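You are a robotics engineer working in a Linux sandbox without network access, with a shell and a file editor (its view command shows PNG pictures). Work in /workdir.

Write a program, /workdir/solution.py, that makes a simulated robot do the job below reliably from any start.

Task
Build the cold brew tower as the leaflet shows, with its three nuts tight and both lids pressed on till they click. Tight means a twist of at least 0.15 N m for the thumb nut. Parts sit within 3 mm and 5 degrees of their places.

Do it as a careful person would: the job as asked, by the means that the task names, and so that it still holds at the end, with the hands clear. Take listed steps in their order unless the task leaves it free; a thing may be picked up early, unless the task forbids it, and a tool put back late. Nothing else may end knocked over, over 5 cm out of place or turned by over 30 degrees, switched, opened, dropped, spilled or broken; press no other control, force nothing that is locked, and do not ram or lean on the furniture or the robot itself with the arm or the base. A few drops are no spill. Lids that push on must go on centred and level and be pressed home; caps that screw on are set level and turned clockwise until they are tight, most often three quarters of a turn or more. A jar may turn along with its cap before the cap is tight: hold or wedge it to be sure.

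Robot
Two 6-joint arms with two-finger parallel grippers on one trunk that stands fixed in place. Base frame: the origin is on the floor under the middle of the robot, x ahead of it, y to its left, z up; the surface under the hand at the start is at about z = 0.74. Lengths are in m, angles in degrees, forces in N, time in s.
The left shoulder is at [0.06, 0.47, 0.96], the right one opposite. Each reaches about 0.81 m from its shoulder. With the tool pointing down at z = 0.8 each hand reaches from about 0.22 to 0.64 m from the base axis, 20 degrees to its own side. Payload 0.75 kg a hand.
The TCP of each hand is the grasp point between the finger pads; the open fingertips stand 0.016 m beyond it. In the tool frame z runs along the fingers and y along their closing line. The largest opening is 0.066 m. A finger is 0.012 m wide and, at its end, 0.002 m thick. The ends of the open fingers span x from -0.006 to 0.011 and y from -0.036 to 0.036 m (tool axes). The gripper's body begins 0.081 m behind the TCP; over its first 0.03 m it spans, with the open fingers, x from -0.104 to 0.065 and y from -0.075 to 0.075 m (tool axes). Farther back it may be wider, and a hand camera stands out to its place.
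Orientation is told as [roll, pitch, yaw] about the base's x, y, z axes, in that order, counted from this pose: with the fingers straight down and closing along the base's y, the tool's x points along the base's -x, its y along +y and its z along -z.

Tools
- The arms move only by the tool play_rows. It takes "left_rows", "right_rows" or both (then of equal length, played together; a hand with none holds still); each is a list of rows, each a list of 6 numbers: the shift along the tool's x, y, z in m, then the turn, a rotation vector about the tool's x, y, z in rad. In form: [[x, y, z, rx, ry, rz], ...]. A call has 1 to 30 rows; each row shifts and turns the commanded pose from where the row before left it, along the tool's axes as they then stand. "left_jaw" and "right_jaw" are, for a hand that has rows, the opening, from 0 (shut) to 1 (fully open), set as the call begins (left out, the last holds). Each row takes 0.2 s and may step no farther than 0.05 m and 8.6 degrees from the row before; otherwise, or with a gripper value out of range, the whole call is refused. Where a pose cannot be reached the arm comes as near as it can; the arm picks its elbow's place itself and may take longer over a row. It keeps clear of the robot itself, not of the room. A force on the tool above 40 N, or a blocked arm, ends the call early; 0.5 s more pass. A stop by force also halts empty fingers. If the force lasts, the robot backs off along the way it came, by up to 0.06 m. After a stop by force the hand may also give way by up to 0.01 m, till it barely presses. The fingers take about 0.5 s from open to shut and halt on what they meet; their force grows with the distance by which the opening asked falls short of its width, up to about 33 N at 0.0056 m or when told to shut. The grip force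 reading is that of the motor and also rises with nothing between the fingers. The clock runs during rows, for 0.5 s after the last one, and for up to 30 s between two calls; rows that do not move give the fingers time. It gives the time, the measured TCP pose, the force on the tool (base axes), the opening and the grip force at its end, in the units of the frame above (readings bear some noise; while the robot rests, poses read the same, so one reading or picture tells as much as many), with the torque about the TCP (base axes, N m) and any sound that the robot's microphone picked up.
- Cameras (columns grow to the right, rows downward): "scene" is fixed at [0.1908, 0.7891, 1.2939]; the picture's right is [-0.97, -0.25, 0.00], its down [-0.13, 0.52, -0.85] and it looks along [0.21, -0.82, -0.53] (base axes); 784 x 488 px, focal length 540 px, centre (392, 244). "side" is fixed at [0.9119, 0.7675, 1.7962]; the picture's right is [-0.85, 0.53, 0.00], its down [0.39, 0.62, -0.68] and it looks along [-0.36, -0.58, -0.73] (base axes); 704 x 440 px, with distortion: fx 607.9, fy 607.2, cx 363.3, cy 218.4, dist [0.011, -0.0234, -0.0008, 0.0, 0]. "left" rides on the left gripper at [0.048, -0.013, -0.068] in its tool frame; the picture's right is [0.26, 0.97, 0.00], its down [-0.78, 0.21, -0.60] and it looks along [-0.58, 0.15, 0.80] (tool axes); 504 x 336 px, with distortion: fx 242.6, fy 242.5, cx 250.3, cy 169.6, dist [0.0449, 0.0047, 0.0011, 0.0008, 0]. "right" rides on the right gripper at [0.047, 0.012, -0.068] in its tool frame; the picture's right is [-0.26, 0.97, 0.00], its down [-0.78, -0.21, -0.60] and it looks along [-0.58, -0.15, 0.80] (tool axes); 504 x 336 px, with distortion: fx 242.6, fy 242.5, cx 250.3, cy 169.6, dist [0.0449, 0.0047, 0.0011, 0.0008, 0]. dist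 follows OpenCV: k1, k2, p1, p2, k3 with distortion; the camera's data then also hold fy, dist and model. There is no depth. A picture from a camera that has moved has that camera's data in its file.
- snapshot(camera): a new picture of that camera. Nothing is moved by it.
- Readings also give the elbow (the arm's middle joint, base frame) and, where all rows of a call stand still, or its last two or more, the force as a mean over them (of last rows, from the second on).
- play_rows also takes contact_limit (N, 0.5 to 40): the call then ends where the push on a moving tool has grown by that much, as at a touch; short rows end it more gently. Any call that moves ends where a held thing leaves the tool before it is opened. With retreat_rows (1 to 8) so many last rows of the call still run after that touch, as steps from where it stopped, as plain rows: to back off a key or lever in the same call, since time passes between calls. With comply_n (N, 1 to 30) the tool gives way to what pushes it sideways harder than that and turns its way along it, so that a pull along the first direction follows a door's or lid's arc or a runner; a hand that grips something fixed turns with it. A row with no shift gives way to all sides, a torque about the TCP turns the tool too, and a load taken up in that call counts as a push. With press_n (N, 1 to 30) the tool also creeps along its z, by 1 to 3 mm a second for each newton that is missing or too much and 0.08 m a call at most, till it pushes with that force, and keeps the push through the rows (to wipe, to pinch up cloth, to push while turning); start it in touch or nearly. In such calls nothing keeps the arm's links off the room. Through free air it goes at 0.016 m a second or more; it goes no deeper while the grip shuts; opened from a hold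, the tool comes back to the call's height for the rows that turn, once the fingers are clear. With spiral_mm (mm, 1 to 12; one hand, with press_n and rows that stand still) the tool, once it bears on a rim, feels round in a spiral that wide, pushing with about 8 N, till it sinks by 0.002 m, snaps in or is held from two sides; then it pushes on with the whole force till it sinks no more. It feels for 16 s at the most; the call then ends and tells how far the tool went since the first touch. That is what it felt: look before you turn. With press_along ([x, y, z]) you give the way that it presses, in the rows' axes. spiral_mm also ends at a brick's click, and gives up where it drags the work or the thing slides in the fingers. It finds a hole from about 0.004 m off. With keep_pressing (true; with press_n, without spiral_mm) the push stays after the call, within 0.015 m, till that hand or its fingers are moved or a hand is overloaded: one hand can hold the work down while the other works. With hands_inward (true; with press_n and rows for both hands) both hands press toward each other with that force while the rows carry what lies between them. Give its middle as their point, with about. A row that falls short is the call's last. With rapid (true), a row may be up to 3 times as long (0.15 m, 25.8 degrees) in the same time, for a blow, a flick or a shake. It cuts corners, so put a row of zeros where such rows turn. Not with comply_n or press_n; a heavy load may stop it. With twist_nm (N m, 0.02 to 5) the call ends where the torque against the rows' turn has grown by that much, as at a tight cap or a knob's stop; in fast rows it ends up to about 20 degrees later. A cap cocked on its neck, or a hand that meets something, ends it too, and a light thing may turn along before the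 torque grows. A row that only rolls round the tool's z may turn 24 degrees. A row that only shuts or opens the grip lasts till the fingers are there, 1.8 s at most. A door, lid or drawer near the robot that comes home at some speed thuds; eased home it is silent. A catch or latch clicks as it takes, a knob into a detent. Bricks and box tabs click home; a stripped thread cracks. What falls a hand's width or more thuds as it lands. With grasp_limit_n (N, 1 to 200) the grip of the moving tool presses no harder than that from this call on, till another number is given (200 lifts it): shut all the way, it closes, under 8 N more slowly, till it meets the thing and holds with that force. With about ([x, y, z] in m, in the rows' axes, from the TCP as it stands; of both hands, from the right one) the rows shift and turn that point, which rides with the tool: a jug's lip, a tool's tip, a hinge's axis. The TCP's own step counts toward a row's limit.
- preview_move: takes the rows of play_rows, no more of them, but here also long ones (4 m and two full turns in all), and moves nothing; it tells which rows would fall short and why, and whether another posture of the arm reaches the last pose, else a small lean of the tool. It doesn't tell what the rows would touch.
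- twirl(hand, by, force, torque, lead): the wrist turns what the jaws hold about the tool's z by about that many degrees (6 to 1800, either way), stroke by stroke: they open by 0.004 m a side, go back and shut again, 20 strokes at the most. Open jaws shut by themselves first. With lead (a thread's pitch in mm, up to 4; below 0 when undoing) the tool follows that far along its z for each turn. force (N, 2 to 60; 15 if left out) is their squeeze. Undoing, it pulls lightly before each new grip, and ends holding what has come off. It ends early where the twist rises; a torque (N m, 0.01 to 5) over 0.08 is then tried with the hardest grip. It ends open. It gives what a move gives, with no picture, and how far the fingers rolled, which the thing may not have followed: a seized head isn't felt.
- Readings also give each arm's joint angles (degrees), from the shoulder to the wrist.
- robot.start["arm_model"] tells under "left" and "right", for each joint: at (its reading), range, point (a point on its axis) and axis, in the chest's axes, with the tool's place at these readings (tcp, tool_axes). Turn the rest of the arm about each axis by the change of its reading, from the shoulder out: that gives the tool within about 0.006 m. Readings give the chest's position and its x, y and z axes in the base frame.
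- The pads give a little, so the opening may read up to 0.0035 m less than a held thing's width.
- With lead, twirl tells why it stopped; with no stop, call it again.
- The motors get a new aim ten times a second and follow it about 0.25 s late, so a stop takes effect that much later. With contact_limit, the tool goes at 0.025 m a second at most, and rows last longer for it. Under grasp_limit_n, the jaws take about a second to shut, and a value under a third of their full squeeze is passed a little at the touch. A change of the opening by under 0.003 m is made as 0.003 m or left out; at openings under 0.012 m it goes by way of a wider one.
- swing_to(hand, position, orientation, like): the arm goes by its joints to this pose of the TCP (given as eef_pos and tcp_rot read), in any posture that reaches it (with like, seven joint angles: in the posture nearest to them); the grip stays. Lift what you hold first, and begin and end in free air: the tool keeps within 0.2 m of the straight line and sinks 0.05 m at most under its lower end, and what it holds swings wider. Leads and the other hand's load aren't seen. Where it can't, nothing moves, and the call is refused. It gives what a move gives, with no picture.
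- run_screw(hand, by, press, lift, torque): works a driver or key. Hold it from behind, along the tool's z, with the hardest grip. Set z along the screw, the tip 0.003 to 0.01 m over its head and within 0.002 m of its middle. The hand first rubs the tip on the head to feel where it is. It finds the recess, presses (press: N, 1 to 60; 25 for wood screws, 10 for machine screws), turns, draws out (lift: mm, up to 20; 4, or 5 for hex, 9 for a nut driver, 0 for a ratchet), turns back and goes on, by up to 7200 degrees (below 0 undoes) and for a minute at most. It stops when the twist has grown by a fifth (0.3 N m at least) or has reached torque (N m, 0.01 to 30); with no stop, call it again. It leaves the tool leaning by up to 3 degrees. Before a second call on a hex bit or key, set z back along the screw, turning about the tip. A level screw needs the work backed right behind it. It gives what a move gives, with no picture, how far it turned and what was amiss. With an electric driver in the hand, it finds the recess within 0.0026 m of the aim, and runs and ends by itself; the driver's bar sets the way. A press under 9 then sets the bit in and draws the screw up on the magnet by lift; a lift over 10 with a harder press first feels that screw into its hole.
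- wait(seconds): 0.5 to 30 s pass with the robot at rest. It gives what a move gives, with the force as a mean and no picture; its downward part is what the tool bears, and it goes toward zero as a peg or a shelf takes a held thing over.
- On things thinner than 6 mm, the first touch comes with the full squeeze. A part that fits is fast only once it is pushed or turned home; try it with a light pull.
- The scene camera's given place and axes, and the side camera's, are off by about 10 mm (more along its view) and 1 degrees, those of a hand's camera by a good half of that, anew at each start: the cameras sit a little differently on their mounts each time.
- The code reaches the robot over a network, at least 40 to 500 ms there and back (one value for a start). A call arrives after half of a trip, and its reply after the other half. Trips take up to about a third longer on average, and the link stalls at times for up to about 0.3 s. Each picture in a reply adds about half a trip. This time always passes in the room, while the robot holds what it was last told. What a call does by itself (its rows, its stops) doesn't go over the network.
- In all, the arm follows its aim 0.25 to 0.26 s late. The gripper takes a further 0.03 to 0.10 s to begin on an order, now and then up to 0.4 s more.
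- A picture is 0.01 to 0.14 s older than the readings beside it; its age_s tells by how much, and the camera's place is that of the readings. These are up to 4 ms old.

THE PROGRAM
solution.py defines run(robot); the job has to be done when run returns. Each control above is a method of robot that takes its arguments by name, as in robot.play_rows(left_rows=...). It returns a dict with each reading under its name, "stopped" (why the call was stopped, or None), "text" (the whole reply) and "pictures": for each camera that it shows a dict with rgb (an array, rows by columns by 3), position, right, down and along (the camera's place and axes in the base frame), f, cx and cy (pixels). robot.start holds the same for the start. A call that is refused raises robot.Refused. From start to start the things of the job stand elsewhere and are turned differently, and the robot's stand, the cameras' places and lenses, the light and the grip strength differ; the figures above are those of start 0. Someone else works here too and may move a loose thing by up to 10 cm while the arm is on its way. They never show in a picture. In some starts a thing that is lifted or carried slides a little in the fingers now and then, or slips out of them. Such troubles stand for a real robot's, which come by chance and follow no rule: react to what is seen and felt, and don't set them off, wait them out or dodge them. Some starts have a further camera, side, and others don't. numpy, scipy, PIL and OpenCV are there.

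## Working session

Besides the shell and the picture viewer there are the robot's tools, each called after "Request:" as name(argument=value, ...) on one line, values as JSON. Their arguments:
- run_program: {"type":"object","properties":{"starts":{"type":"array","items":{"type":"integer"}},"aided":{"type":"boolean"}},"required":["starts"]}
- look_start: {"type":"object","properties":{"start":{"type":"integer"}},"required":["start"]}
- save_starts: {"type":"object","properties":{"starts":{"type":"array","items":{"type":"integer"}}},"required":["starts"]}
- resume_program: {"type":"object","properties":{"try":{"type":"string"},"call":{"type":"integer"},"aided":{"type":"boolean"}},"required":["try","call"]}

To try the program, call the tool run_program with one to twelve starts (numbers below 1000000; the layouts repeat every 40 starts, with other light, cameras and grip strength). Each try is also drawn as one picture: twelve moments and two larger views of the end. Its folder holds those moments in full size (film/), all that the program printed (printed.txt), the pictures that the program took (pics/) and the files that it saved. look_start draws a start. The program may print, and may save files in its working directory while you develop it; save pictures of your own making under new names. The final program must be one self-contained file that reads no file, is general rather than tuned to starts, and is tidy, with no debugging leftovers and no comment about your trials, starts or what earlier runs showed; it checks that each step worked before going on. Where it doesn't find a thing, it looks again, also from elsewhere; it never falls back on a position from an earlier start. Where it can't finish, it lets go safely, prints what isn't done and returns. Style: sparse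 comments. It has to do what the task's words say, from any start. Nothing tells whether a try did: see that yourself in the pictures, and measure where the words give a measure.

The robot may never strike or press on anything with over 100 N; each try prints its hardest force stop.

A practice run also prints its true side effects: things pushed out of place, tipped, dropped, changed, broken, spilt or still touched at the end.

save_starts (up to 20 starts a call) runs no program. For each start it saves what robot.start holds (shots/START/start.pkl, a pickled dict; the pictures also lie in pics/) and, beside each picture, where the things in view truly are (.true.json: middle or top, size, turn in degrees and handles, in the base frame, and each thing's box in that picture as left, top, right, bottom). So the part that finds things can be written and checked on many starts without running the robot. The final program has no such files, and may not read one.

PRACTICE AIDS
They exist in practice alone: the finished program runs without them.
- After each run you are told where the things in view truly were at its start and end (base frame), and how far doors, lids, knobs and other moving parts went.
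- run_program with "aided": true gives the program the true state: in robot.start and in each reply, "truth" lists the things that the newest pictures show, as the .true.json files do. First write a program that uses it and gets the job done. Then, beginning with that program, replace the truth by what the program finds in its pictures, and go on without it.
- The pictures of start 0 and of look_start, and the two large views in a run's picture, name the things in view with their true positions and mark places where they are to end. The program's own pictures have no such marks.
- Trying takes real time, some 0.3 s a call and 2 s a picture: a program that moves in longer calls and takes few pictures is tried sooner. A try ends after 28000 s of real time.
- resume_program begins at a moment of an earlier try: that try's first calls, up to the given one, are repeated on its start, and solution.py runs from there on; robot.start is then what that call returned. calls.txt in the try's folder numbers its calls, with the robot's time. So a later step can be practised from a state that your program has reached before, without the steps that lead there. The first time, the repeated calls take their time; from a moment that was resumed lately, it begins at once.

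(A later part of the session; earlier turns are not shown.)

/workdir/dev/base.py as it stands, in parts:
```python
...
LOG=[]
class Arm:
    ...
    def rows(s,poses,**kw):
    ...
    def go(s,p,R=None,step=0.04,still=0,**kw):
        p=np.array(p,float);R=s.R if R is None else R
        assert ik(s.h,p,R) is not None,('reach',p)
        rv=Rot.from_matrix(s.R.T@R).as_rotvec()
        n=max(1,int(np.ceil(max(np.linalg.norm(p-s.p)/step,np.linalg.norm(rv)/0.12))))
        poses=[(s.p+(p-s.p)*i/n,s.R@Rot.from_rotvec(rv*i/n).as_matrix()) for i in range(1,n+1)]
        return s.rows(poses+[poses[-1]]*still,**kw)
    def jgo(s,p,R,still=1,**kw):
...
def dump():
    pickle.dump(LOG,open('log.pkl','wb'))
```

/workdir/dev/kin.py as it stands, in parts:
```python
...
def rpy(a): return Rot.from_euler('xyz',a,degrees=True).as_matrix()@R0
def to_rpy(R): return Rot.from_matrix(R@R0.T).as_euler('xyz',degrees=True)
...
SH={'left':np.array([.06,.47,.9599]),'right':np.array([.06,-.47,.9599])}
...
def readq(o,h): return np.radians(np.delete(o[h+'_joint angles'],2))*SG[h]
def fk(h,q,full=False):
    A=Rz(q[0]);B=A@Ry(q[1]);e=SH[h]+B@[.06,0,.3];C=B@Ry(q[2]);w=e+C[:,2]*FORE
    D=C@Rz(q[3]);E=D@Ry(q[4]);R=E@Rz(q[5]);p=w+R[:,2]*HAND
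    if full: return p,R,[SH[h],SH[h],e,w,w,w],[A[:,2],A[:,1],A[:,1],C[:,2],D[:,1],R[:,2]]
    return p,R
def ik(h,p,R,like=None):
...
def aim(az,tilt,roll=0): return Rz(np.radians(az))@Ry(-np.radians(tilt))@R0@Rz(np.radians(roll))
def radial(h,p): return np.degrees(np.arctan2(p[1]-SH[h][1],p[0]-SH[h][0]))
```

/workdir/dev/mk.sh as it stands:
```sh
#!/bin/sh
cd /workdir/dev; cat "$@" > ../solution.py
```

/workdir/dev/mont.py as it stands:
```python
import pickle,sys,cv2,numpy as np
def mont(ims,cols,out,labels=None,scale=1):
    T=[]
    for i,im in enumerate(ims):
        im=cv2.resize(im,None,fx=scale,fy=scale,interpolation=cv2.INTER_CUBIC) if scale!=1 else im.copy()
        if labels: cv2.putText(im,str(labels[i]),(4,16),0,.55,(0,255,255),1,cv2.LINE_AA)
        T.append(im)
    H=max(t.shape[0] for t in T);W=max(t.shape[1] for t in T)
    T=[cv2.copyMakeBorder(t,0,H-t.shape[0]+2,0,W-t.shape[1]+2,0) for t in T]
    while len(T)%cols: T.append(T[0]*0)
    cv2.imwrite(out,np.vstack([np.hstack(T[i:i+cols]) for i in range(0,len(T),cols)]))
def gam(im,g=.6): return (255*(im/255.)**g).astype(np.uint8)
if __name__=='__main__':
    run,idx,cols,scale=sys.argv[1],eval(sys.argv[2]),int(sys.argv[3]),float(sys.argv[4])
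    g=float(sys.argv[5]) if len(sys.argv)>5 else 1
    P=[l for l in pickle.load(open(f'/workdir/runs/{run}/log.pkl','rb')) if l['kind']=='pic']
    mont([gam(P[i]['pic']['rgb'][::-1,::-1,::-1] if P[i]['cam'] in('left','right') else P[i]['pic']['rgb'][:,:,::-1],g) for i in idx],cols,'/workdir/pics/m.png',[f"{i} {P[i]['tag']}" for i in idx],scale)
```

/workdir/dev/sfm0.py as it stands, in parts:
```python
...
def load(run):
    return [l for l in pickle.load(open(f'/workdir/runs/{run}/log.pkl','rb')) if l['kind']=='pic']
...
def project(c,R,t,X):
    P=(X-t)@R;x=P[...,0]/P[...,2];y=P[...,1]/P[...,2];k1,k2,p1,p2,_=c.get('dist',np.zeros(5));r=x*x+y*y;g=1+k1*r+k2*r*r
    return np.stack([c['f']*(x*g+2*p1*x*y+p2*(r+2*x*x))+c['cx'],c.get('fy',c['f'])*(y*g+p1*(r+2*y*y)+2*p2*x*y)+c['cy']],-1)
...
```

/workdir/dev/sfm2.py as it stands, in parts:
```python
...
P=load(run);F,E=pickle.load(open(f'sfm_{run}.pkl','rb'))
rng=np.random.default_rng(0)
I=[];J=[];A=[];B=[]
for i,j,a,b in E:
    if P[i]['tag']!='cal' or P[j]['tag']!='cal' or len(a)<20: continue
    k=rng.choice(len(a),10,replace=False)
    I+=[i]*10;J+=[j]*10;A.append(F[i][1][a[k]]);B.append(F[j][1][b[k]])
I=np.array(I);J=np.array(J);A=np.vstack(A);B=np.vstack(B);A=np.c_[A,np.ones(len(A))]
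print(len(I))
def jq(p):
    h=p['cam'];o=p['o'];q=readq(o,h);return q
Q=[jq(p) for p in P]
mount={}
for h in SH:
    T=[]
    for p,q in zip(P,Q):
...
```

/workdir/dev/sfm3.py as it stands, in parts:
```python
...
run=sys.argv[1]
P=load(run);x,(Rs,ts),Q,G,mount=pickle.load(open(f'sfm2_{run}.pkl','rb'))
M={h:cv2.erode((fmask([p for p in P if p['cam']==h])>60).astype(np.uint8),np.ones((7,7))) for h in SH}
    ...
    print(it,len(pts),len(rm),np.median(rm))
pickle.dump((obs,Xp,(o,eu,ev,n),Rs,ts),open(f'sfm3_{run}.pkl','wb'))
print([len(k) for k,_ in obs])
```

View /workdir/pics/m.png

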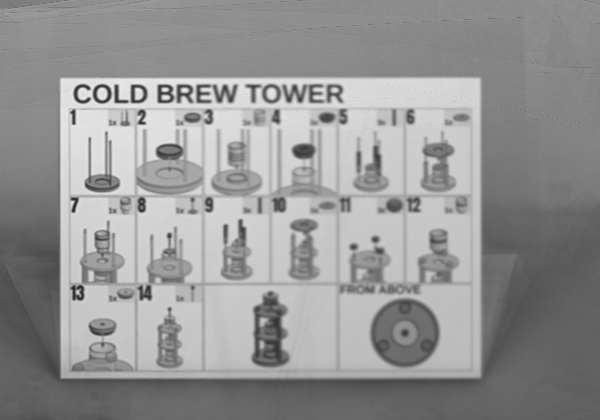

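```bash
cd /workdir/dev; cat > sfm4.py <<'E'
from sfm0 import *
from scipy.optimize import least_squares
from scipy.sparse import lil_matrix
run=sys.argv[1]
P=load(run);x0,_,Q,G,mount=pickle.load(open(f'sfm2_{run}.pkl','rb'))
obs,Xp,(o,eu,ev,n),Rs,ts=pickle.load(open(f'sfm3_{run}.pkl','rb'))
U=np.c_[(Xp-o)@eu,(Xp-o)@ev]
good=[i for i in range(len(P)) if len(obs[i][0])>=40]
# free bundle by alternation with a homography gauge on the points
def X3(U): return o+U[:,:1]*eu+U[:,1:]*ev
def f(x):
    u=U+x[:2*len(U)].reshape(-1,2);X=X3(u);y=x[2*len(U):].reshape(-1,6)
    Rm=Rot.from_rotvec(y[:,:3]).as_matrix()
    return np.r_[np.concatenate([(project(P[i]['pic'],Rs[i]@Rm[a],ts[i]+y[a,3:],X[obs[i][0]])-obs[i][1]).ravel() for a,i in enumerate(good)]),x[:2*len(U)]*10]
nres=sum(2*len(obs[i][0]) for i in good);N=2*len(U)+6*len(good)
x=np.zeros(N)
from scipy.sparse import csr_matrix
rows_p=np.concatenate([np.repeat(obs[i][0],2) for i in good]);rows_c=np.concatenate([np.full(2*len(obs[i][0]),a) for a,i in enumerate(good)])
for it in range(5):
    r=f(x);I=[];J=[];V=[]
    for k in range(8):
        d=np.zeros(N)
        if k<2: d[k:2*len(U):2]=1e-6;col=2*rows_p+k
        else: d[2*len(U)+k-2::6]=1e-6;col=2*len(U)+6*rows_c+k-2
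        I.append(np.arange(nres));J.append(col);V.append((f(x+d)-r)[:nres]/1e-6)
    w=1/(1+(r[:nres]/.2)**2)
    A=csr_matrix((np.concatenate(V)*np.tile(np.sqrt(w),8),(np.concatenate(I),np.concatenate(J))),shape=(nres,N))
    Hs=(A.T@A).toarray();g=A.T@(r[:nres]*np.sqrt(w));Hs[np.arange(2*len(U)),np.arange(2*len(U))]+=100;g[:2*len(U)]+=100*x[:2*len(U)]
    x-=np.linalg.solve(Hs+1e-3*np.eye(N),g)
print('bundle',np.median(abs(f(x)[:nres])))
y=x[2*len(U):].reshape(-1,6);info={}
for a,i in enumerate(good):
    Rs[i]=Rs[i]@Rot.from_rotvec(y[a,:3]).as_matrix();ts[i]=ts[i]+y[a,3:];k=2*len(U)+6*a;info[i]=Hs[k:k+6,k:k+6]/.12**2
pickle.dump((good,Rs,ts,info),open(f'sfm4_{run}.pkl','wb'))
E
cat > sfm5.py <<'E'
from sfm0 import *
from scipy.optimize import least_squares
run=sys.argv[1]
P=load(run);x0,_,Q,G,mount=pickle.load(open(f'sfm2_{run}.pkl','rb'));good,Rs,ts,info=pickle.load(open(f'sfm4_{run}.pkl','rb'))
for i,p in enumerate(P):
    h=p['cam'];Q[i]=ik(h,np.array(p['o'][h+'_eef_pos']),rpy(p['o'][h+'_tcp_rot']),Q[i]) if '-p' in sys.argv else Q[i]
c0=np.array([.78,-.1,.87])
def model(i,x,dq=0):
    h=P[i]['cam'];y=x[7:].reshape(2,-1)[int(h=='right')];q=Q[i]
    t,R=fk(h,q+y[:6]+y[6:12]*G[i]+dq)
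    return R@Rot.from_rotvec(y[15:18]).as_matrix()@mount[h][1],t+R@(mount[h][0]+y[12:15])
def dev(i,x,dq=0):
    R,t=model(i,x,dq);W=Rot.from_rotvec(x[:3]).as_matrix()
    R=W@R;t=c0+W@(t-c0)*(1+x[6])+x[3:6]
    return np.r_[Rot.from_matrix(Rs[i].T@R).as_rotvec(),t-ts[i]]
Lw={i:np.linalg.cholesky(np.linalg.inv(np.linalg.inv(info[i])+np.diag([.001]*3+[.0005]*3)**2)).T for i in good}
C=[i for i in good if P[i]['tag']=='cal']
for name,pr in [('offsets',[.05]*6+[1e-5]*6+[.006]*3+[.01,.01,1e-4]),('flex',[.05]*6+[.02]*6+[.006]*3+[.01,.01,1e-4])]:
    f=lambda x:np.r_[np.concatenate([Lw[i]@dev(i,x) for i in C]),x[7:]/np.tile(pr,2)]
    r=least_squares(f,np.zeros(43),x_scale=.01,loss='soft_l1');x=r.x
    D=np.array([dev(i,x) for i in C]);print(name,r.cost,np.degrees(np.median(abs(D[:,:3]),0)),np.median(abs(D[:,3:]),0)*1000,'world',x[:7])
    for y in x[7:].reshape(2,-1): print(np.degrees(y[:6]),np.degrees(y[6:12]),y[12:15]*1000,np.degrees(y[15:]))
if '-v' in sys.argv:
  for i in good:
    if len(sys.argv)>3 and i>45: break
    r=least_squares(lambda dq:np.r_[np.linalg.cholesky(info[i]).T@dev(i,x,dq),dq/.005],np.zeros(6),x_scale=.01)
    print(i,P[i]['tag'],np.degrees(r.x).round(2),G[i].round(2),np.degrees(Q[i]).round(1))
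E
python3 sfm4.py 005_start0; python3 sfm5.py 005_start0 -v 1;  python3 sfm5.py 005_start0 -p
```

```text
bundle 0.05437066531932544
offsets 74.07932652782983 [0.037 0.04  0.027] [0.19  0.213 0.255] world [ 0.     0.     0.004 -0.001  0.002 -0.001 -0.001]
[ 0.099  0.247 -0.275  1.401  2.238  2.36 ] [ 0.  0. -0.  0.  0.  0.] [0.98  0.753 4.784] [-0.297 -0.431  0.   ]
[ 0.009  0.206 -0.4    1.377 -0.441 -4.547] [-0.  0.  0. -0. -0.  0.] [-9.163  7.746  4.866] [ 0.364 -0.757 -0.   ]
flex 69.68504002895192 [0.028 0.04  0.024] [0.192 0.22  0.191] world [ 0.    -0.     0.004 -0.     0.002 -0.    -0.001]
[ 0.08   0.199 -0.13   1.391  2.215  2.352] [-0.     0.007 -0.038  0.124  0.244  0.401] [0.882 0.665 4.991] [-0.295 -0.445  0.   ]
[-0.01   0.118 -0.731  1.388 -0.461 -4.559] [-0.     0.011  0.118  0.017 -0.02   0.046] [-9.064  7.792  4.861] [ 0.365 -0.752 -0.   ]
0 cal [-0.03  0.09 -0.08  0.02  0.08 -0.06] [ 0.    7.28  3.52 -0.01  0.07  0.  ] [21.4 31.4 55.   0.2 92.5 -7.3]
1 cal [ 0.01 -0.   -0.05 -0.04  0.04  0.05] [ 0.    6.94  3.55 -0.15  0.1   0.  ] [ 12.7  26.2  67.5  11.4  80.6 -40.2]
2 cal [ 0.08 -0.01  0.03 -0.01 -0.03  0.04] [ 0.    3.93  3.54  0.01  0.12 -0.  ] [ 29.6  -7.2 105.7  -1.8  75.6  -8.3]
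3 cal [-0.01  0.02 -0.01 -0.04 -0.07 -0.01] [0.   4.04 3.22 0.23 0.13 0.  ] [ 54.   -2.8 123.7 -34.8  40.9  78.2]
4 cal [-0.03  0.02  0.01  0.05  0.08  0.06] [ 0.    5.22  3.48 -0.01  0.03  0.  ] [29.7  7.  87.   0.4 88.3 -4.1]
5 cal [-0.04 -0.01  0.01  0.04  0.03 -0.05] [ 0.    7.48  3.28  0.01 -0.07  0.  ] [ 20.6  37.9  37.8  -5.5 114.4 -52.4]
6 cal [-0.    0.02 -0.04 -0.03  0.01 -0.04] [ 0.    7.53  3.26  0.   -0.11  0.01] [ 15.2  39.   37.9  -4.1 116.5 -45.3]
7 cal [-0.02 -0.04  0.04 -0.12  0.01  0.12] [ 0.    5.35  3.22  0.01  0.37 -0.  ] [ 23.4  11.3 113.2  -4.1  24.    0.3]
9 cal [ 0.1  -0.05  0.03 -0.08 -0.02  0.07] [ 0.    3.58  3.58 -0.08  0.13  0.  ] [  9.8 -11.3 106.    5.6  77.5 -29.7]
12 cal [-0.06  0.02 -0.03  0.03  0.04 -0.06] [ 0.    5.05  3.58 -0.16  0.14 -0.01] [  7.9   4.1  79.3  10.1  85.  -69.3]
13 cal [-0.03  0.04 -0.08  0.01  0.06 -0.04] [ 0.    4.78  3.32 -0.16  0.1  -0.01] [ 14.2   4.  108.2  13.3  58.6 -81.9]
15 cal [-0.01  0.1   0.07  0.07 -0.1   0.01] [ 0.    4.63  3.27 -0.2   0.1  -0.  ] [  3.6   2.9 112.5  19.8  54.4 -76.3]
16 back01 [ 0.01 -0.03  0.05  0.02 -0.09 -0.05] [ 0.    4.64  3.26 -0.2   0.1  -0.  ] [  3.6   3.1 112.4  19.8  54.4 -76.7]
17 back0-1 [ 0.01 -0.02  0.06  0.04  0.   -0.  ] [ 0.    4.65  3.27 -0.2   0.1  -0.  ] [  3.    3.1 112.3  19.9  54.3 -76.7]
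18 back11 [ 0.01 -0.03 -0.03  0.02  0.01 -0.  ] [ 0.    4.7   3.23 -0.19  0.09 -0.  ] [  3.3   4.1 112.3  19.6  54.5 -76.7]
19 back1-1 [-0.02  0.07  0.01  0.02  0.07 -0.07] [ 0.    4.64  3.28 -0.2   0.11 -0.  ] [  3.3   2.9 112.2  19.8  54.3 -76.7]
20 back21 [ 0.01  0.    0.07  0.07 -0.04 -0.03] [ 0.    4.64  3.27 -0.2   0.1  -0.  ] [  3.3   3.  112.4  19.7  54.2 -76.7]
21 back2-1 [ 0.03  0.03  0.07 -0.05 -0.04 -0.01] [ 0.    4.66  3.29 -0.2   0.11 -0.  ] [  3.3   3.  111.7  20.   54.3 -76.7]
22 back31 [ 0.03 -0.05  0.05 -0.03 -0.1   0.02] [ 0.    4.66  3.28 -0.2   0.11 -0.  ] [  3.3   3.1 111.8  20.1  54.5 -76.6]
23 back3-1 [ 0.02  0.03 -0.1  -0.03  0.01  0.03] [ 0.    4.66  3.28 -0.19  0.11 -0.  ] [  3.3   3.1 111.9  19.5  54.2 -76.6]
24 back41 [ 0.03  0.01 -0.03 -0.07  0.04  0.04] [ 0.    4.66  3.28 -0.2   0.11 -0.  ] [  3.3   3.1 112.1  19.9  54.1 -76.6]
25 back4-1 [ 0.05 -0.03 -0.01 -0.03  0.08  0.09] [ 0.    4.66  3.28 -0.19  0.11 -0.  ] [  3.3   3.1 112.1  19.7  54.  -76.6]
26 back51 [ 0.02  0.05 -0.03 -0.06  0.02  0.  ] [ 0.    4.66  3.28 -0.2   0.11 -0.  ] [  3.3   3.1 112.1  19.8  54.1 -76.3]
27 back5-1 [ 0.04  0.06 -0.01  0.03  0.04  0.01] [ 0.    4.66  3.28 -0.2   0.11 -0.  ] [  3.3   3.1 112.1  19.7  54.1 -77. ]
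28 cal [-0.03 -0.03 -0.02  0.05  0.03 -0.01] [ 0.    6.02  3.54 -0.04  0.1  -0.  ] [ 21.6  15.2  79.4   2.   80.9 -25.5]
29 cal [-0.02 -0.06  0.06  0.02  0.02 -0.04] [0.   5.61 3.45 0.04 0.05 0.  ] [45.9 11.6 88.9 -0.3 77.8 49.7]
30 cal [ 0.04  0.01  0.01  0.02 -0.06 -0.06] [ 0.    4.92  3.58  0.01  0.15 -0.  ] [33.5  2.7 79.4 -1.1 88.5 -7.1]
31 cal [-0.01 -0.04  0.02  0.01 -0.    0.09] [ 0.    7.13  3.36 -0.03  0.1   0.  ] [ 19.1  31.4  39.1   1.6 104.9 -15.8]
33 cal [-0.06 -0.03 -0.07  0.11  0.07 -0.17] [ 0.    3.82  3.11  0.06  0.22 -0.01] [ 31.8  -4.  127.7 -11.1  39.6   1.8]
34 cal [ 0.03  0.01  0.01 -0.06 -0.04  0.06] [ 0.    5.83  3.67 -0.22  0.2  -0.  ] [  2.2  11.6  83.1  19.1  67.7 -54.2]
35 cal [-0.01 -0.02  0.07  0.03 -0.07  0.05] [ 0.    7.75  3.5  -0.15  0.04  0.  ] [  3.8  38.6  51.5   9.3  87.6 -68.5]
36 cal [ 0.01  0.06 -0.01  0.   -0.01 -0.04] [ 0.    3.95  3.59 -0.13  0.16 -0.01] [ 19.5  -7.6 105.5   8.7  69.5 -56.4]
38 cal [-0.03 -0.07  0.04  0.09  0.07 -0.1 ] [0.   5.18 3.56 0.02 0.11 0.  ] [43.3  5.6 82.8  0.2 86.1 25.6]
39 cal [ 0.    0.06 -0.07 -0.02  0.01  0.05] [ 0.    5.7   3.44 -0.01  0.05  0.  ] [ 35.2  12.6  66.1   0.6 101.3   0.1]
40 cal [ 0.04  0.04 -0.04 -0.05  0.05  0.04] [ 0.    2.92  3.01 -0.05  0.27 -0.  ] [ 13.9 -12.3 140.    7.7  30.5 -26. ]
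42 cal [ 0.05 -0.03  0.01 -0.05 -0.07  0.07] [ 0.    4.2   3.18  0.05  0.14 -0.  ] [ 39.6  -0.7 119.4  -6.   52.8  12.6]
43 cal [-0.01  0.03 -0.03  0.04  0.05 -0.08] [0.   6.06 3.41 0.04 0.21 0.  ] [29.8 17.2 95.2 -1.8 52.2 26. ]
44 back01 [-0.05  0.06 -0.04  0.03 -0.03 -0.03] [0.   6.06 3.41 0.04 0.21 0.01] [30.  17.2 95.2 -1.9 51.9 26.4]
45 back0-1 [-0.06  0.05 -0.05  0.03  0.11 -0.16] [0.   6.07 3.42 0.03 0.22 0.01] [29.5 17.2 95.2 -1.6 51.5 26.4]
offsets 52.11373059581271 [0.032 0.038 0.017] [0.166 0.17  0.219] world [ 0.     0.001  0.004 -0.     0.002 -0.001 -0.001]
[ 0.082  0.327 -0.361  1.419  2.225  2.36 ] [-0.  0.  0.  0.  0. -0.] [0.895 0.669 4.707] [-0.301 -0.388  0.   ]
[-0.008  0.24  -0.433  1.399 -0.465 -4.615] [-0.  0. -0.  0. -0.  0.] [-9.191  7.729  4.954] [ 0.379 -0.702 -0.   ]
flex 50.58116959465234 [0.03  0.036 0.015] [0.167 0.18  0.201] world [ 0.     0.     0.004 -0.     0.002 -0.001 -0.001]
[ 0.081  0.315 -0.362  1.411  2.222  2.357] [-0.     0.001  0.004  0.124  0.081  0.014] [0.875 0.639 4.762] [-0.302 -0.41   0.   ]
[-0.006  0.253 -0.354  1.399 -0.441 -4.616] [-0.    -0.002 -0.019  0.025 -0.231  0.141] [-9.174  7.722  4.827] [ 0.384 -0.702 -0.   ]
```

```bash
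cd /workdir/dev; cat >> kin.py <<'E'
def grav(h,q):
    p,R,Jp,Ax=fk(h,q,True)
    ms=[(.8,(Jp[1]+Jp[2])/2,2),(.3,Jp[2]*.65+Jp[3]*.35,3),(.4,Jp[2]*.2+Jp[3]*.8,4),(.2,Jp[3]+R[:,2]*.04,5),(.55,Jp[3]+R@[-.01,0,.1],6)]
    return np.array([sum(np.cross(c-Jp[j],[0,0,-9.81*m])@Ax[j] for m,c,n in ms if j<n) for j in range(6)])
E
cat > plot.py <<'E'
import cv2,numpy as np
def panel(series,title='',W=520,H=300):
    im=np.full((H,W,3),255,np.uint8);X=np.concatenate([np.ravel(s[0]) for s in series]);Y=np.concatenate([np.ravel(s[1]) for s in series])
    x0,x1,y0,y1=X.min(),X.max()+1e-9,Y.min(),Y.max()+1e-9
    f=lambda x,y:(int(50+(x-x0)/(x1-x0)*(W-60)),int(H-22-(y-y0)/(y1-y0)*(H-45)))
    for y in np.linspace(y0,y1,5): cv2.line(im,f(x0,y),f(x1,y),(225,)*3);cv2.putText(im,f'{y:.2f}',(0,f(0,y)[1]+4),0,.4,(0,0,0),1,cv2.LINE_AA)
    for x in np.linspace(x0,x1,5): cv2.putText(im,f'{x:.2f}',(f(x,0)[0]-25,H-5),0,.4,(0,0,0),1,cv2.LINE_AA)
    if y0<0<y1: cv2.line(im,f(x0,0),f(x1,0),(150,)*3)
    C=[(0,0,220),(220,0,0),(0,160,0),(0,150,220),(180,0,180),(100,100,100)]
    for k,s in enumerate(series):
        P=[f(x,y) for x,y in zip(s[0],s[1])]
        for p in P: cv2.circle(im,p,2,C[k%6],-1)
        if len(s)>2:
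            for a,b in zip(P,P[1:]): cv2.line(im,a,b,C[k%6])
    cv2.putText(im,title,(55,14),0,.5,(0,0,0),1,cv2.LINE_AA);return im
E
cat > fr1.py <<'E'
from kin import *
from plot import *
from mont import *
L=[l for l in pickle.load(open('../runs/005_start0/log.pkl','rb')) if l['kind']=='move']
D={h:[] for h in SH};last={}
for l in L:
    h=l['h'];q=readq(l['o'],h);qc=ik(h,l['p'],l['R'],q)
    if h in last and abs(qc-last[h]).max()>1e-6: D[h].append((np.degrees(q-qc),np.degrees(qc-last[h]),grav(h,q)))
    last[h]=qc
ims=[]
for j in range(6):
    S=[]
    for h in SH:
        e,d,g=[np.array([x[k][j] for x in D[h]]) for k in range(3)]
        for m in (d>3,d<-3): S.append(((g if j else d)[m],e[m]))
    ims.append(panel(S,f'joint {j}: err vs gravity; L+ red L- blue R+ green R- orange'))
mont(ims,3,'../pics/m.png')
E
python3 fr1.py
```

```text
(no output)
```

View /workdir/pics/m.png

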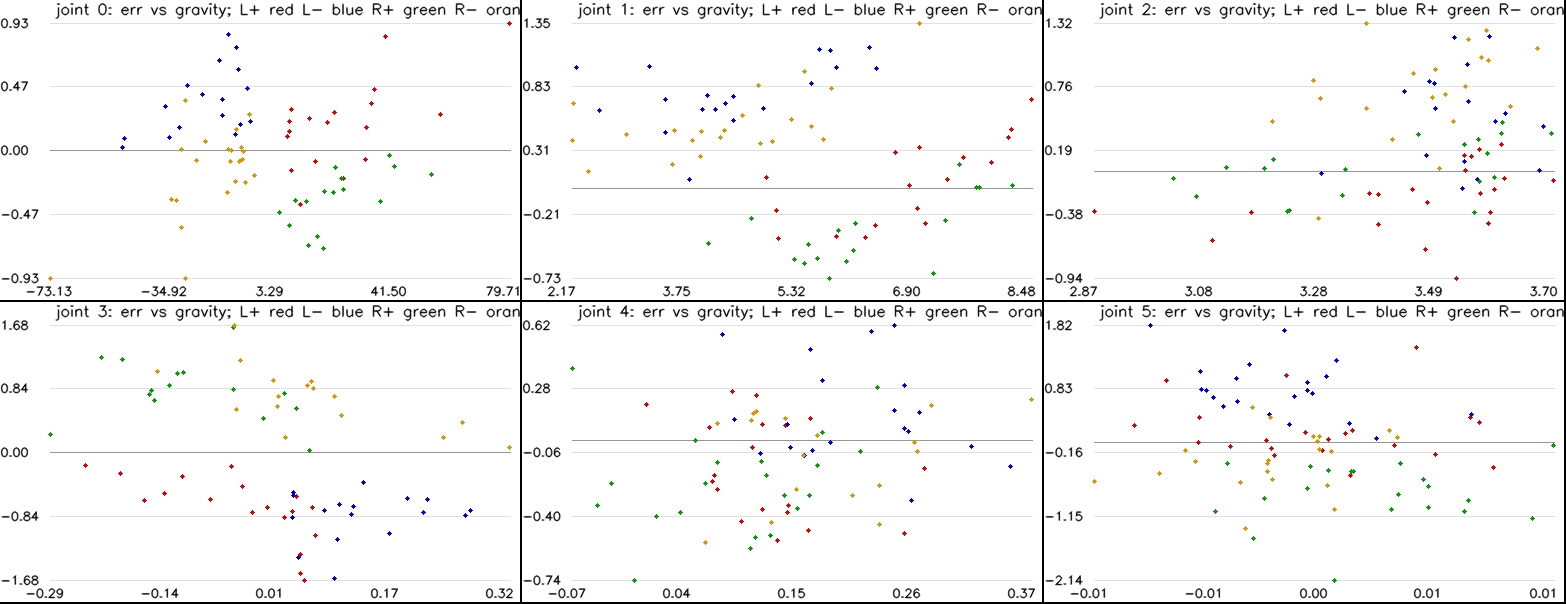

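```bash
cd /workdir/dev; cat > ex4.py <<'E'
def run(robot):
  try:
    L=Arm(robot,'left');a=Arm(robot,'right');h='right'
    def show(tag,o,qc):
        q=readq(o,h);q2=ik(h,np.array(o[h+'_eef_pos']),rpy(o[h+'_tcp_rot']),q)
        print('>>',tag,'dq',np.degrees(q-qc).round(2),'dp',((o[h+'_eef_pos']-fk(h,qc)[0])*1000).round(1),'F',o[h+'_wrist_force'],o[h+'_wrist_torque'],o['time'],o['stopped'],[v for k,v in o.items() if 'reach' in k])
    def swing(p,R):
        o=robot.swing_to(hand=h,position=[float(x) for x in p],orientation=[float(x) for x in to_rpy(R)]);a.p,a.R=np.array(p),R;a.q=ik(h,a.p,R);show('swing',o,a.q);return o
    def J(qs,tag,ref=None,**kw):
        o=a.rows([fk(h,q) for q in qs],**kw);show(tag,o,qs[-1] if ref is None else ref);return o
    p=np.array([.42,-.33,1.0]);o=swing(p,aim(radial(h,p),20));q=a.q
    print(o['text'][:100],o['text'][-300:])
    print(robot.preview_move(right_rows=[[0,0,.01,0,0,0]]))
    for k in range(2): show('wait',robot.wait(seconds=1),q)
    for j in range(6):
        for s in (1,-1):
            d=np.zeros(6);d[j]=s*.06
            J([q+d*t for t in (.5,1,1,.66,.33,0,0)],f'j{j} from {s}')
    for s in (1,-1):
        d=np.ones(6)*s*.04
        J([q+d*t for t in (.5,1,1,.66,.33,0,0)],f'all from {s}')
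        for k in range(2): show('wait',robot.wait(seconds=2),q)
        amp=np.radians([.6,1.2,.9,.8,.8,.8])
        J([q+amp*t for t in (1,-.9,.8,-.7,.6,-.5,.4,-.3,.2,-.1,0)],'dither')
        J([q+d*t for t in (.5,1,1,.66,.33,0,0)],f'all from {s}')
        J([q+2*amp*t for t in (1,-.9,.8,-.7,.6,-.5,.4,-.3,.2,-.1,0)],'dither2')
    # slow ramp of shoulder and elbow
    for j in (1,2):
        d=np.zeros(6);d[j]=np.radians(.3)
        for t in list(range(1,8))+list(range(6,-7,-1))+[0]: J([q+d*t],f'ramp j{j} {t}',q)
    # singularity
    p=np.array([.56,-.42,1.0]);swing(p,aim(radial(h,p),50))
    for z in [.96,.93,.90,.87,.92,.96,.87,.97]:
        p[2]=z;o=a.go(p.copy(),step=.015);show('sing',o,ik(h,a.p,a.R))
    # touch
    p=np.array([.38,-.17,.85]);swing(p+[-.03,-.03,.1],aim(radial(h,p),0));a.go(p);a.go(p-[0,0,.07],still=2,right_jaw=0)
    o=a.go(p-[0,0,.12],step=.01,contact_limit=5);print(o['text'][-500:]);show('touch',o,ik(h,a.p,a.R))
    for k in range(2): o=a.go(a.p)
    a.go(a.p+[0,0,.05])
    a.go(a.p-[0,0,.04])
    for k in range(8): a.go(a.p-[0,0,.004])
    a.go(a.p+[0,0,.1])
  finally: dump()
E
./mk.sh kin.py base.py ex4.py
```

```text
(no output)
```

Request:
run_program(starts=[0])

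```text
start 0: the program crashed; ended at 41 s after 22 calls; force stops 0; side effects: none; picture: runs/006_start0/film.png
truly, at the start (base frame, m): tower base middle [0.48, -0.045, 0.858], turned 57.0 degrees; bamboo sleeve middle [0.549, 0.37, 0.792], turned 92.0 degrees; bamboo sleeve middle [0.551, 0.32, 0.792], turned 92.0 degrees; bamboo sleeve middle [0.552, 0.27, 0.792], turned 92.0 degrees; bamboo sleeve middle [0.554, 0.22, 0.792], turned 92.0 degrees; bamboo sleeve middle [0.556, 0.17, 0.792], turned 92.0 degrees; bamboo sleeve middle [0.557, 0.121, 0.792], turned 92.0 degrees; round shelf middle [0.344, 0.318, 0.759], turned -88.0 degrees; round shelf middle [0.349, 0.16, 0.759], turned -88.0 degrees; cork coaster middle [0.312, -0.262, 0.751], turned 90.0 degrees; coffee beaker middle [0.549, -0.254, 0.775], turned 72.0 degrees; narrow brew cup middle [0.541, -0.387, 0.777], turned -105.0 degrees; filter disc middle [0.416, -0.327, 0.776], turned -153.0 degrees; wide water tank middle [0.563, -0.563, 0.776], turned -40.0 degrees; drip needle middle [0.431, -0.461, 0.789], turned 90.0 degrees; thumb nut middle [0.471, 0.323, 0.754], turned 92.0 degrees
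truly, at the end (base frame, m): tower base middle [0.48, -0.045, 0.858], turned 57.0 degrees; bamboo sleeve middle [0.549, 0.37, 0.792], turned 92.0 degrees; bamboo sleeve middle [0.551, 0.32, 0.792], turned 92.0 degrees; bamboo sleeve middle [0.552, 0.27, 0.792], turned 92.0 degrees; bamboo sleeve middle [0.554, 0.22, 0.792], turned 92.0 degrees; bamboo sleeve middle [0.556, 0.17, 0.792], turned 92.0 degrees; bamboo sleeve middle [0.557, 0.121, 0.792], turned 92.0 degrees; round shelf middle [0.344, 0.318, 0.759], turned -88.0 degrees; round shelf middle [0.349, 0.16, 0.759], turned -88.0 degrees; cork coaster middle [0.312, -0.262, 0.751], turned 90.0 degrees; coffee beaker middle [0.549, -0.254, 0.775], turned 72.0 degrees; narrow brew cup middle [0.541, -0.387, 0.777], turned -105.0 degrees; filter disc middle [0.416, -0.327, 0.776], turned -153.0 degrees; wide water tank middle [0.563, -0.563, 0.776], turned -40.0 degrees; drip needle middle [0.431, -0.461, 0.789], turned 90.0 degrees; thumb nut middle [0.471, 0.323, 0.754], turned 92.0 degrees
.3, 1.7] q [ 21.1  -5.6 111.3   0.   55.5   0.7] w 0.066 t 27.1 None
>> j5 from 1 dq [-0.15  0.46  0.39  0.    0.35  0.7 ] dp [-2.1 -1.7 -5.7] F [0.9, -0.3, 1.7] [0.09, 0.02, -0.06] 27.1 None []
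r [ 0.42 -0.33  1.  ] err [-2.5 -1.2 -5.8] [-0.4  1.1  0.3] F [-0.6, -1.5, 0.2] q [ 21.1  -5.6 111.3   0.1  55.6  -0.6] w 0.066 t 29.1 None
>> j5 from -1 dq [-0.15  0.46  0.39  0.1   0.45 -0.6 ] dp [-2.5 -1.2 -5.8] F [-0.6, -1.5, 0.2] [0.02, 0.02, 0.06] 29.1 None []
r [ 0.42 -0.33  1.  ] err [ -5.4   1.1 -14.3] [-0.9  2.5 -0.1] F [0.1, 0.9, -2.7] q [ 21.8  -4.7 111.7  -0.2  55.7   0.7] w 0.066 t 31.1 None
>> all from 1 dq [ 0.55  1.36  0.79 -0.2   0.55  0.7 ] dp [ -5.4   1.1 -14.3] F [0.1, 0.9, -2.7] [0.02, 0.12, -0.06] 31.1 None []
>> wait dq [ 0.45  1.26  0.69 -0.2   0.35  0.6 ] dp [ -4.7   1.  -13.3] F [1.0, 1.3, -1.8] [-0.01, 0.1, -0.07] 33.7 None []
>> wait dq [ 0.45  1.26  0.69 -0.2   0.35  0.6 ] dp [ -4.5   0.9 -12.8] F [0.5, 1.3, -0.6] [0.03, 0.09, -0.1] 36.3 None []
r [ 0.42 -0.33  1.  ] err [ -3.8  -0.6 -10.3] [-0.5  1.5  0.2] F [-1.4, 0.5, -1.8] q [ 21.3  -5.2 111.7   0.1  55.3  -0.2] w 0.066 t 39.1 None
>> dither dq [ 0.05  0.86  0.79  0.1   0.15 -0.2 ] dp [ -3.8  -0.6 -10.3] F [-1.4, 0.5, -1.8] [-0.02, -0.05, -0.04] 39.1 None []
r [ 0.42 -0.33  1.  ] err [ -4.9   0.3 -13.7] [-0.7  2.4 -0.1] F [0.2, 1.5, -1.8] q [ 21.5  -4.7 111.6   0.1  55.7   0.3] w 0.066 t 41.2 None
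>> all from 1 dq [0.25 1.36 0.69 0.1  0.55 0.3 ] dp [ -4.9   0.3 -13.7] F [0.2, 1.5, -1.8] [0.08, 0.06, -0.06] 41.2 None []
Traceback (most recent call last):
  File "solution.py", line 102, in run
    J([q+2*amp*t for t in (1,-.9,.8,-.7,.6,-.5,.4,-.3,.2,-.1,0)],'dither2')
    ~^^^^^^^^^^^^^^^^^^^^^^^^^^^^^^^^^^^^^^^^^^^^^^^^^^^^^^^^^^^^^^^^^^^^^^
  File "solution.py", line 86, in J
    o=a.rows([fk(h,q) for q in qs],**kw);show(tag,o,qs[-1] if ref is None else ref);return o
  File "solution.py", line 48, in rows
    s.o=o=s.r.play_rows(**{s.h+'_rows':rows[i:i+30]},**kw)
          ~~~~~~~~~~~~~^^^^^^^^^^^^^^^^^^^^^^^^^^^^^^^^^^^
Refused: row 2 steps farther than a row can; nothing moved
```

```bash
cd /workdir; grep -v '^r \[' runs/006_start0/printed.txt | cut -c1-190 | sed 's/None \[\]//' | head -120; tail -15 runs/006_start0/printed.txt | cut -c1-120
```

```text
>> swing dq [ 0.15  1.26  0.09  0.2   0.25 -0.1 ] dp [-1.4  0.7 -9.6] F [4.3, 2.2, 0.9] [-0.02, 0.0, -0.02] 1.6 
time: 1.6
left_eef_pos: [0.2667, 0.1139, 1.0613]
left_tcp_rot: [1.2, 0.5, -0.2]
left_wrist_force: [- 2.2, 0.9]
right_wrist_torque: [-0.02, 0.0, -0.02]
right_grip_width: 0.066
right_grip_force: 0.0
right_joint angles: [21.4, -4.8, 0.0, 111.0, 0.2, 55.4, -0.1]
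right_elbow: [0.0919, -0.457, 1.264]
chest position: [0.0, 0.0, 0.9599]
chest axes: [[1.0, -0.0001, 0.0], [0.0001, 1.0, 0.0], [0.0, 0.0, 1.0]]
{'stopped': None, 'text': 'every row is in reach', 'every row is in reach': '', 'pictures': {}}
>> wait dq [ 0.15  1.26  0.19  0.    0.35 -0.1 ] dp [ -1.7   0.3 -10. ] F [2.7, 1.3, 0.3] [0.01, -0.01, -0.01] 3.3 
>> wait dq [ 0.05  1.26  0.19  0.    0.35 -0.1 ] dp [-1.7  0.2 -9.9] F [2.3, 1.0, -0.6] [0.04, 0.01, -0.01] 4.9 
>> j0 from 1 dq [ 0.15  1.26  0.19  0.2   0.45 -0.1 ] dp [ -2.5   0.6 -10. ] F [2.2, 1.0, -0.3] [0.02, -0.05, -0.05] 7.0 
>> j0 from -1 dq [-0.45  1.16  0.39  0.1   0.15 -0.1 ] dp [-0.5 -3.1 -9.8] F [2.9, 0.9, -0.8] [0.07, -0.03, 0.02] 9.0 
>> j1 from 1 dq [-0.25  1.36  0.39 -0.1   0.25 -0.  ] dp [ -1.3  -2.5 -11.7] F [3.7, 0.4, -1.1] [0.01, -0.05, 0.07] 11.0 
>> j1 from -1 dq [-0.15  0.16  0.39  0.2   0.05 -0.2 ] dp [-1.9 -1.5 -3.9] F [-0.4, -0.8, 0.4] [0.05, -0.06, 0.01] 13.0 
>> j2 from 1 dq [-0.15  0.36  1.29 -0.1  -0.05 -0.  ] dp [ -4.9  -3.3 -10.4] F [-2.6, -0.2, -1.8] [-0.01, 0.04, 0.1] 15.0 
>> j2 from -1 dq [-0.15  0.46  0.29 -0.1   0.05 -0.  ] dp [-0.7 -1.7 -4.5] F [1.5, 0.0, 2.1] [-0.04, 0.05, 0.03] 17.0 
>> j3 from 1 dq [-0.15  0.46  0.29  0.1   0.15 -0.  ] dp [-1.4 -1.2 -4.8] F [0.6, 0.4, 1.2] [0.02, 0.07, 0.04] 19.0 
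>> j3 from -1 dq [-0.15  0.46  0.29 -0.3   0.05 -0.  ] dp [-1.  -2.2 -4.9] F [0.6, 0.8, 0.8] [-0.06, 0.06, 0.07] 21.1 
>> j4 from 1 dq [-0.15  0.46  0.29  0.1   0.55 -0.  ] dp [-2.8 -1.8 -5.6] F [-1.9, -1.4, 0.3] [-0.06, 0.06, 0.01] 23.1 
>> j4 from -1 dq [-0.15  0.46  0.29 -0.2   0.15  0.1 ] dp [-1.6 -2.2 -5.3] F [-0.7, -1.1, 0.3] [0.02, -0.05, 0.02] 25.1 
>> j5 from 1 dq [-0.15  0.46  0.39  0.    0.35  0.7 ] dp [-2.1 -1.7 -5.7] F [0.9, -0.3, 1.7] [0.09, 0.02, -0.06] 27.1 
>> j5 from -1 dq [-0.15  0.46  0.39  0.1   0.45 -0.6 ] dp [-2.5 -1.2 -5.8] F [-0.6, -1.5, 0.2] [0.02, 0.02, 0.06] 29.1 
>> all from 1 dq [ 0.55  1.36  0.79 -0.2   0.55  0.7 ] dp [ -5.4   1.1 -14.3] F [0.1, 0.9, -2.7] [0.02, 0.12, -0.06] 31.1 
>> wait dq [ 0.45  1.26  0.69 -0.2   0.35  0.6 ] dp [ -4.7   1.  -13.3] F [1.0, 1.3, -1.8] [-0.01, 0.1, -0.07] 33.7 
>> wait dq [ 0.45  1.26  0.69 -0.2   0.35  0.6 ] dp [ -4.5   0.9 -12.8] F [0.5, 1.3, -0.6] [0.03, 0.09, -0.1] 36.3 
>> dither dq [ 0.05  0.86  0.79  0.1   0.15 -0.2 ] dp [ -3.8  -0.6 -10.3] F [-1.4, 0.5, -1.8] [-0.02, -0.05, -0.04] 39.1 
>> all from 1 dq [0.25 1.36 0.69 0.1  0.55 0.3 ] dp [ -4.9   0.3 -13.7] F [0.2, 1.5, -1.8] [0.08, 0.06, -0.06] 41.2 
Traceback (most recent call last):
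  File "solution.py", line 102, in run
    J([q+2*amp*t for t in (1,-.9,.8,-.7,.6,-.5,.4,-.3,.2,-.1,0)],'dither2')
    ~^^^^^^^^^^^^^^^^^^^^^^^^^^^^^^^^^^^^^^^^^^^^^^^^^^^^^^^^^^^^^^^^^^^^^^
  File "solution.py", line 86, in J
    o=a.rows([fk(h,q) for q in qs],**kw);show(tag,o,qs[-1] if ref is None else ref);return o
  File "solution.py", line 48, in rows
    s.o=o=s.r.play_rows(**{s.h+'_rows':rows[i:i+30]},**kw)
          ~~~~~~~~~~~~~^^^^^^^^^^^^^^^^^^^^^^^^^^^^^^^^^^^
Refused: row 2 steps farther than a row can; nothing moved
  File "solution.py", line 102, in run
    J([q+2*amp*t for t in (1,-.9,.8,-.7,.6,-.5,.4,-.3,.2,-.1,0)],'dither2')
    ~^^^^^^^^^^^^^^^^^^^^^^^^^^^^^^^^^^^^^^^^^^^^^^^^^^^^^^^^^^^^^^^^^^^^^^
  File "solution.py", line 86, in J
    o=a.rows([fk(h,q) for q in qs],**kw);show(tag,o,qs[-1] if ref is None else ref);return o
  File "solution.py", line 48, in rows
    s.o=o=s.r.play_rows(**{s.h+'_rows':rows[i:i+30]},**kw)
          ~~~~~~~~~~~~~^^^^^^^^^^^^^^^^^^^^^^^^^^^^^^^^^^^
           ~~~~~~~~~~~~^^
Refused: row 2 steps farther than a row can; nothing moved
```

```bash
cd /workdir/dev; python3 - <<'E'
s=open('ex4.py').read()
a=s.index("    print(o['text'][:100]");b=s.index("    # slow ramp")
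s=s[:a]+s[b:]
s=s.replace("for j in (1,2):","for j in (0,1,2):").replace("np.radians(.3)","np.radians(.1)").replace("list(range(1,8))+list(range(6,-7,-1))+[0]: J([q+d*t],","[0,5,10,15,16,17,18,18,18,14,12,10,8,7,6,5,4,3,2,1,0,-1]: J([q+d*t],")
s=s.replace("  finally: dump()","""    rng=np.random.default_rng(0)
    for a in (a,L):
        h=a.h;sg=1 if h=='left' else -1
        p=np.array([.35,sg*.4,1.05]);swing(p,aim(radial(h,p),20));LOG.append(dict(kind='mark'))
        n=0
        while n<45:
            p=np.array([rng.uniform(.33,.72),sg*rng.uniform(.2,.6),rng.uniform(.90,1.12)])
            R=aim(radial(h,p)+rng.uniform(-30,30),rng.uniform(0,50),rng.uniform(-30,30));q=ik(h,p,R)
            if q is None or q[4]<.3 or q[4]>2 or q[2]<.3 or q[1]>1.1 or (p[0]>.6 and p[1]*sg<.4): continue
            a.jgo(p,R,still=1);n+=1
            if n%3==0:
                d=rng.choice([-1,1],6)*.03
                a.rows([fk(h,q+d*t) for t in (.5,1,1)])
  finally: dump()""")
open('ex4.py','w').write(s)
E
./mk.sh kin.py base.py ex4.py
```

```text
(no output)
```

Request:
run_program(starts=[0])

```text
start 0: the program ran to its end; ended at 347 s after 215 calls; force stops 0; side effects: none; picture: runs/007_start0/film.png
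truly, at the start (base frame, m): tower base middle [0.48, -0.045, 0.858], turned 57.0 degrees; bamboo sleeve middle [0.549, 0.37, 0.792], turned 92.0 degrees; bamboo sleeve middle [0.551, 0.32, 0.792], turned 92.0 degrees; bamboo sleeve middle [0.552, 0.27, 0.792], turned 92.0 degrees; bamboo sleeve middle [0.554, 0.22, 0.792], turned 92.0 degrees; bamboo sleeve middle [0.556, 0.17, 0.792], turned 92.0 degrees; bamboo sleeve middle [0.557, 0.121, 0.792], turned 92.0 degrees; round shelf middle [0.344, 0.318, 0.759], turned -88.0 degrees; round shelf middle [0.349, 0.16, 0.759], turned -88.0 degrees; cork coaster middle [0.312, -0.262, 0.751], turned 90.0 degrees; coffee beaker middle [0.549, -0.254, 0.775], turned 72.0 degrees; narrow brew cup middle [0.541, -0.387, 0.777], turned -105.0 degrees; filter disc middle [0.416, -0.327, 0.776], turned -153.0 degrees; wide water tank middle [0.563, -0.563, 0.776], turned -40.0 degrees; drip needle middle [0.431, -0.461, 0.789], turned 90.0 degrees; thumb nut middle [0.471, 0.323, 0.754], turned 92.0 degrees
truly, at the end (base frame, m): tower base middle [0.48, -0.045, 0.858], turned 57.0 degrees; bamboo sleeve middle [0.549, 0.37, 0.792], turned 92.0 degrees; bamboo sleeve middle [0.551, 0.32, 0.792], turned 92.0 degrees; bamboo sleeve middle [0.552, 0.27, 0.792], turned 92.0 degrees; bamboo sleeve middle [0.554, 0.22, 0.792], turned 92.0 degrees; bamboo sleeve middle [0.556, 0.17, 0.792], turned 92.0 degrees; bamboo sleeve middle [0.557, 0.121, 0.792], turned 92.0 degrees; round shelf middle [0.344, 0.318, 0.759], turned -88.0 degrees; round shelf middle [0.349, 0.16, 0.759], turned -88.0 degrees; cork coaster middle [0.312, -0.262, 0.751], turned 90.0 degrees; coffee beaker middle [0.549, -0.254, 0.775], turned 72.0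 degrees; narrow brew cup middle [0.541, -0.387, 0.777], turned -105.0 degrees; filter disc middle [0.416, -0.327, 0.776], turned -153.0 degrees; wide water tank middle [0.563, -0.563, 0.776], turned -40.0 degrees; drip needle middle [0.431, -0.461, 0.789], turned 90.0 degrees; thumb nut middle [0.471, 0.323, 0.754], turned 92.0 degrees
.1, 0.8] q [  4.  -31.7 150.7 -13.7  23.2  29.1] w 0.066 t 313.8 None
l [0.354  0.4749 0.9734] err [ -5.8  -0.1 -11.9] [ 0.2  2.  -0.2] F [-1.1, 0.5, -2.9] q [  2.9 -33.3 150.2 -15.6  21.   30.8] w 0.066 t 315.0 None
l [0.3882 0.235  1.0622] err [ -1.5   4.  -11.3] [1.1 1.4 0.1] F [-2.3, 2.9, -3.3] q [ 45.8 -13.7 116.9 -32.2  43.6  48. ] w 0.066 t 317.4 None
l [0.3898 0.2903 0.9998] err [-0.4 -0.3 -3.2] [ 0.5  0.4 -0.6] F [0.0, -0.7, 1.9] q [ 36.5 -11.9 121.4 -21.8  43.9  54.1] w 0.066 t 319.0 None
l [0.549  0.4389 1.0889] err [ -3.9  -1.1 -12.9] [0.1 1.8 0. ] F [-4.4, -0.9, -2.5] q [ 3.1  0.2 95.6  2.2 44.6 -4.9] w 0.066 t 321.2 None
l [0.5508 0.4283 1.065 ] err [ 0.1  1.3 -4.9] [-0.1  0.8  0.3] F [0.6, -0.5, 1.4] q [ 4.4  2.  96.1  1.1 43.1 -7.1] w 0.066 t 322.4 None
l [0.6975 0.5209 0.9269] err [ -4.2  -0.5 -15.1] [-0.2  1.6 -0.1] F [-8.5, -1.3, -0.2] q [ -8.7  44.   55.2  16.2  55.5 -19.2] w 0.066 t 324.4 None
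l [0.4802 0.2695 1.0677] err [  4.1  -1.1 -14.5] [ 0.5  1.4 -0.3] F [7.5, -3.6, 2.0] q [26.4 19.2 65.4 -2.3 90.8 20.6] w 0.066 t 327.5 None
l [0.4841 0.516  1.0023] err [  0.5  -1.5 -11.5] [-0.4  1.5  0.2] F [5.7, -0.4, 1.5] q [ -2.2  -0.9 108.6 -11.1  47.3  -4.9] w 0.066 t 329.7 None
l [0.4829 0.5339 1.0248] err [ -3.3  -2.7 -17.7] [-0.1  2.8 -0.7] F [0.0, 0.3, -3.0] q [ -3.7  -2.6 107.8 -12.9  49.2  -4.1] w 0.066 t 330.9 None
l [0.4012 0.5128 0.9598] err [ 0.7 -1.  -6.2] [ 0.1  1.5 -0.5] F [4.5, 0.5, 0.8] q [ -5.1 -15.5 133.3  -6.   31.7  27.5] w 0.066 t 332.9 None
l [0.3434 0.5948 1.0798] err [ -0.7  -1.6 -12.4] [-1.   1.6 -0.3] F [1.4, -0.6, -3.7] q [-39.1 -30.8 126.4  30.5  54.7 -34.7] w 0.066 t 334.9 None
l [0.4264 0.509  1.0666] err [-2.7  0.6 -8.1] [-0.1  1.3 -0.4] F [-5.0, -0.2, -3.0] q [-4.8 -2.2 93.1 -2.5 84.   6.9] w 0.066 t 336.9 None
l [0.4337 0.515  1.0885] err [ -0.1  -0.8 -15.9] [ 0.   2.7 -0.3] F [0.6, -0.4, -1.6] q [-6.1 -2.7 91.2 -1.2 82.6  5.7] w 0.066 t 338.1 None
l [0.5623 0.3423 1.062 ] err [ -1.1  -0.  -11.3] [0.5 1.8 0.1] F [-9.1, 2.3, -3.6] q [14.7 27.7 52.7 -1.1 91.2 -0.6] w 0.066 t 340.1 None
l [0.3355 0.2447 0.9355] err [ 0.   3.7 -9.1] [1.  1.1 0.4] F [3.9, -3.0, 0.0] q [ 38.8   4.9 110.2   0.   65.7 -34.7] w 0.066 t 342.7 None
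l [0.4234 0.3083 0.9826] err [ -4.2   1.5 -14.3] [ 1.1  2.1 -0.3] F [2.0, -0.8, -1.4] q [ 28.5   1.  108.2 -10.4  58.4  39.1] w 0.066 t 345.9 None
l [0.4226 0.3015 1.0043] err [ -2.9   4.3 -15.9] [ 1.2  2.2 -0.1] F [0.9, 1.1, -2.9] q [ 29.7  -0.8 106.7 -11.9  60.   40.3] w 0.066 t 347.2 None
```

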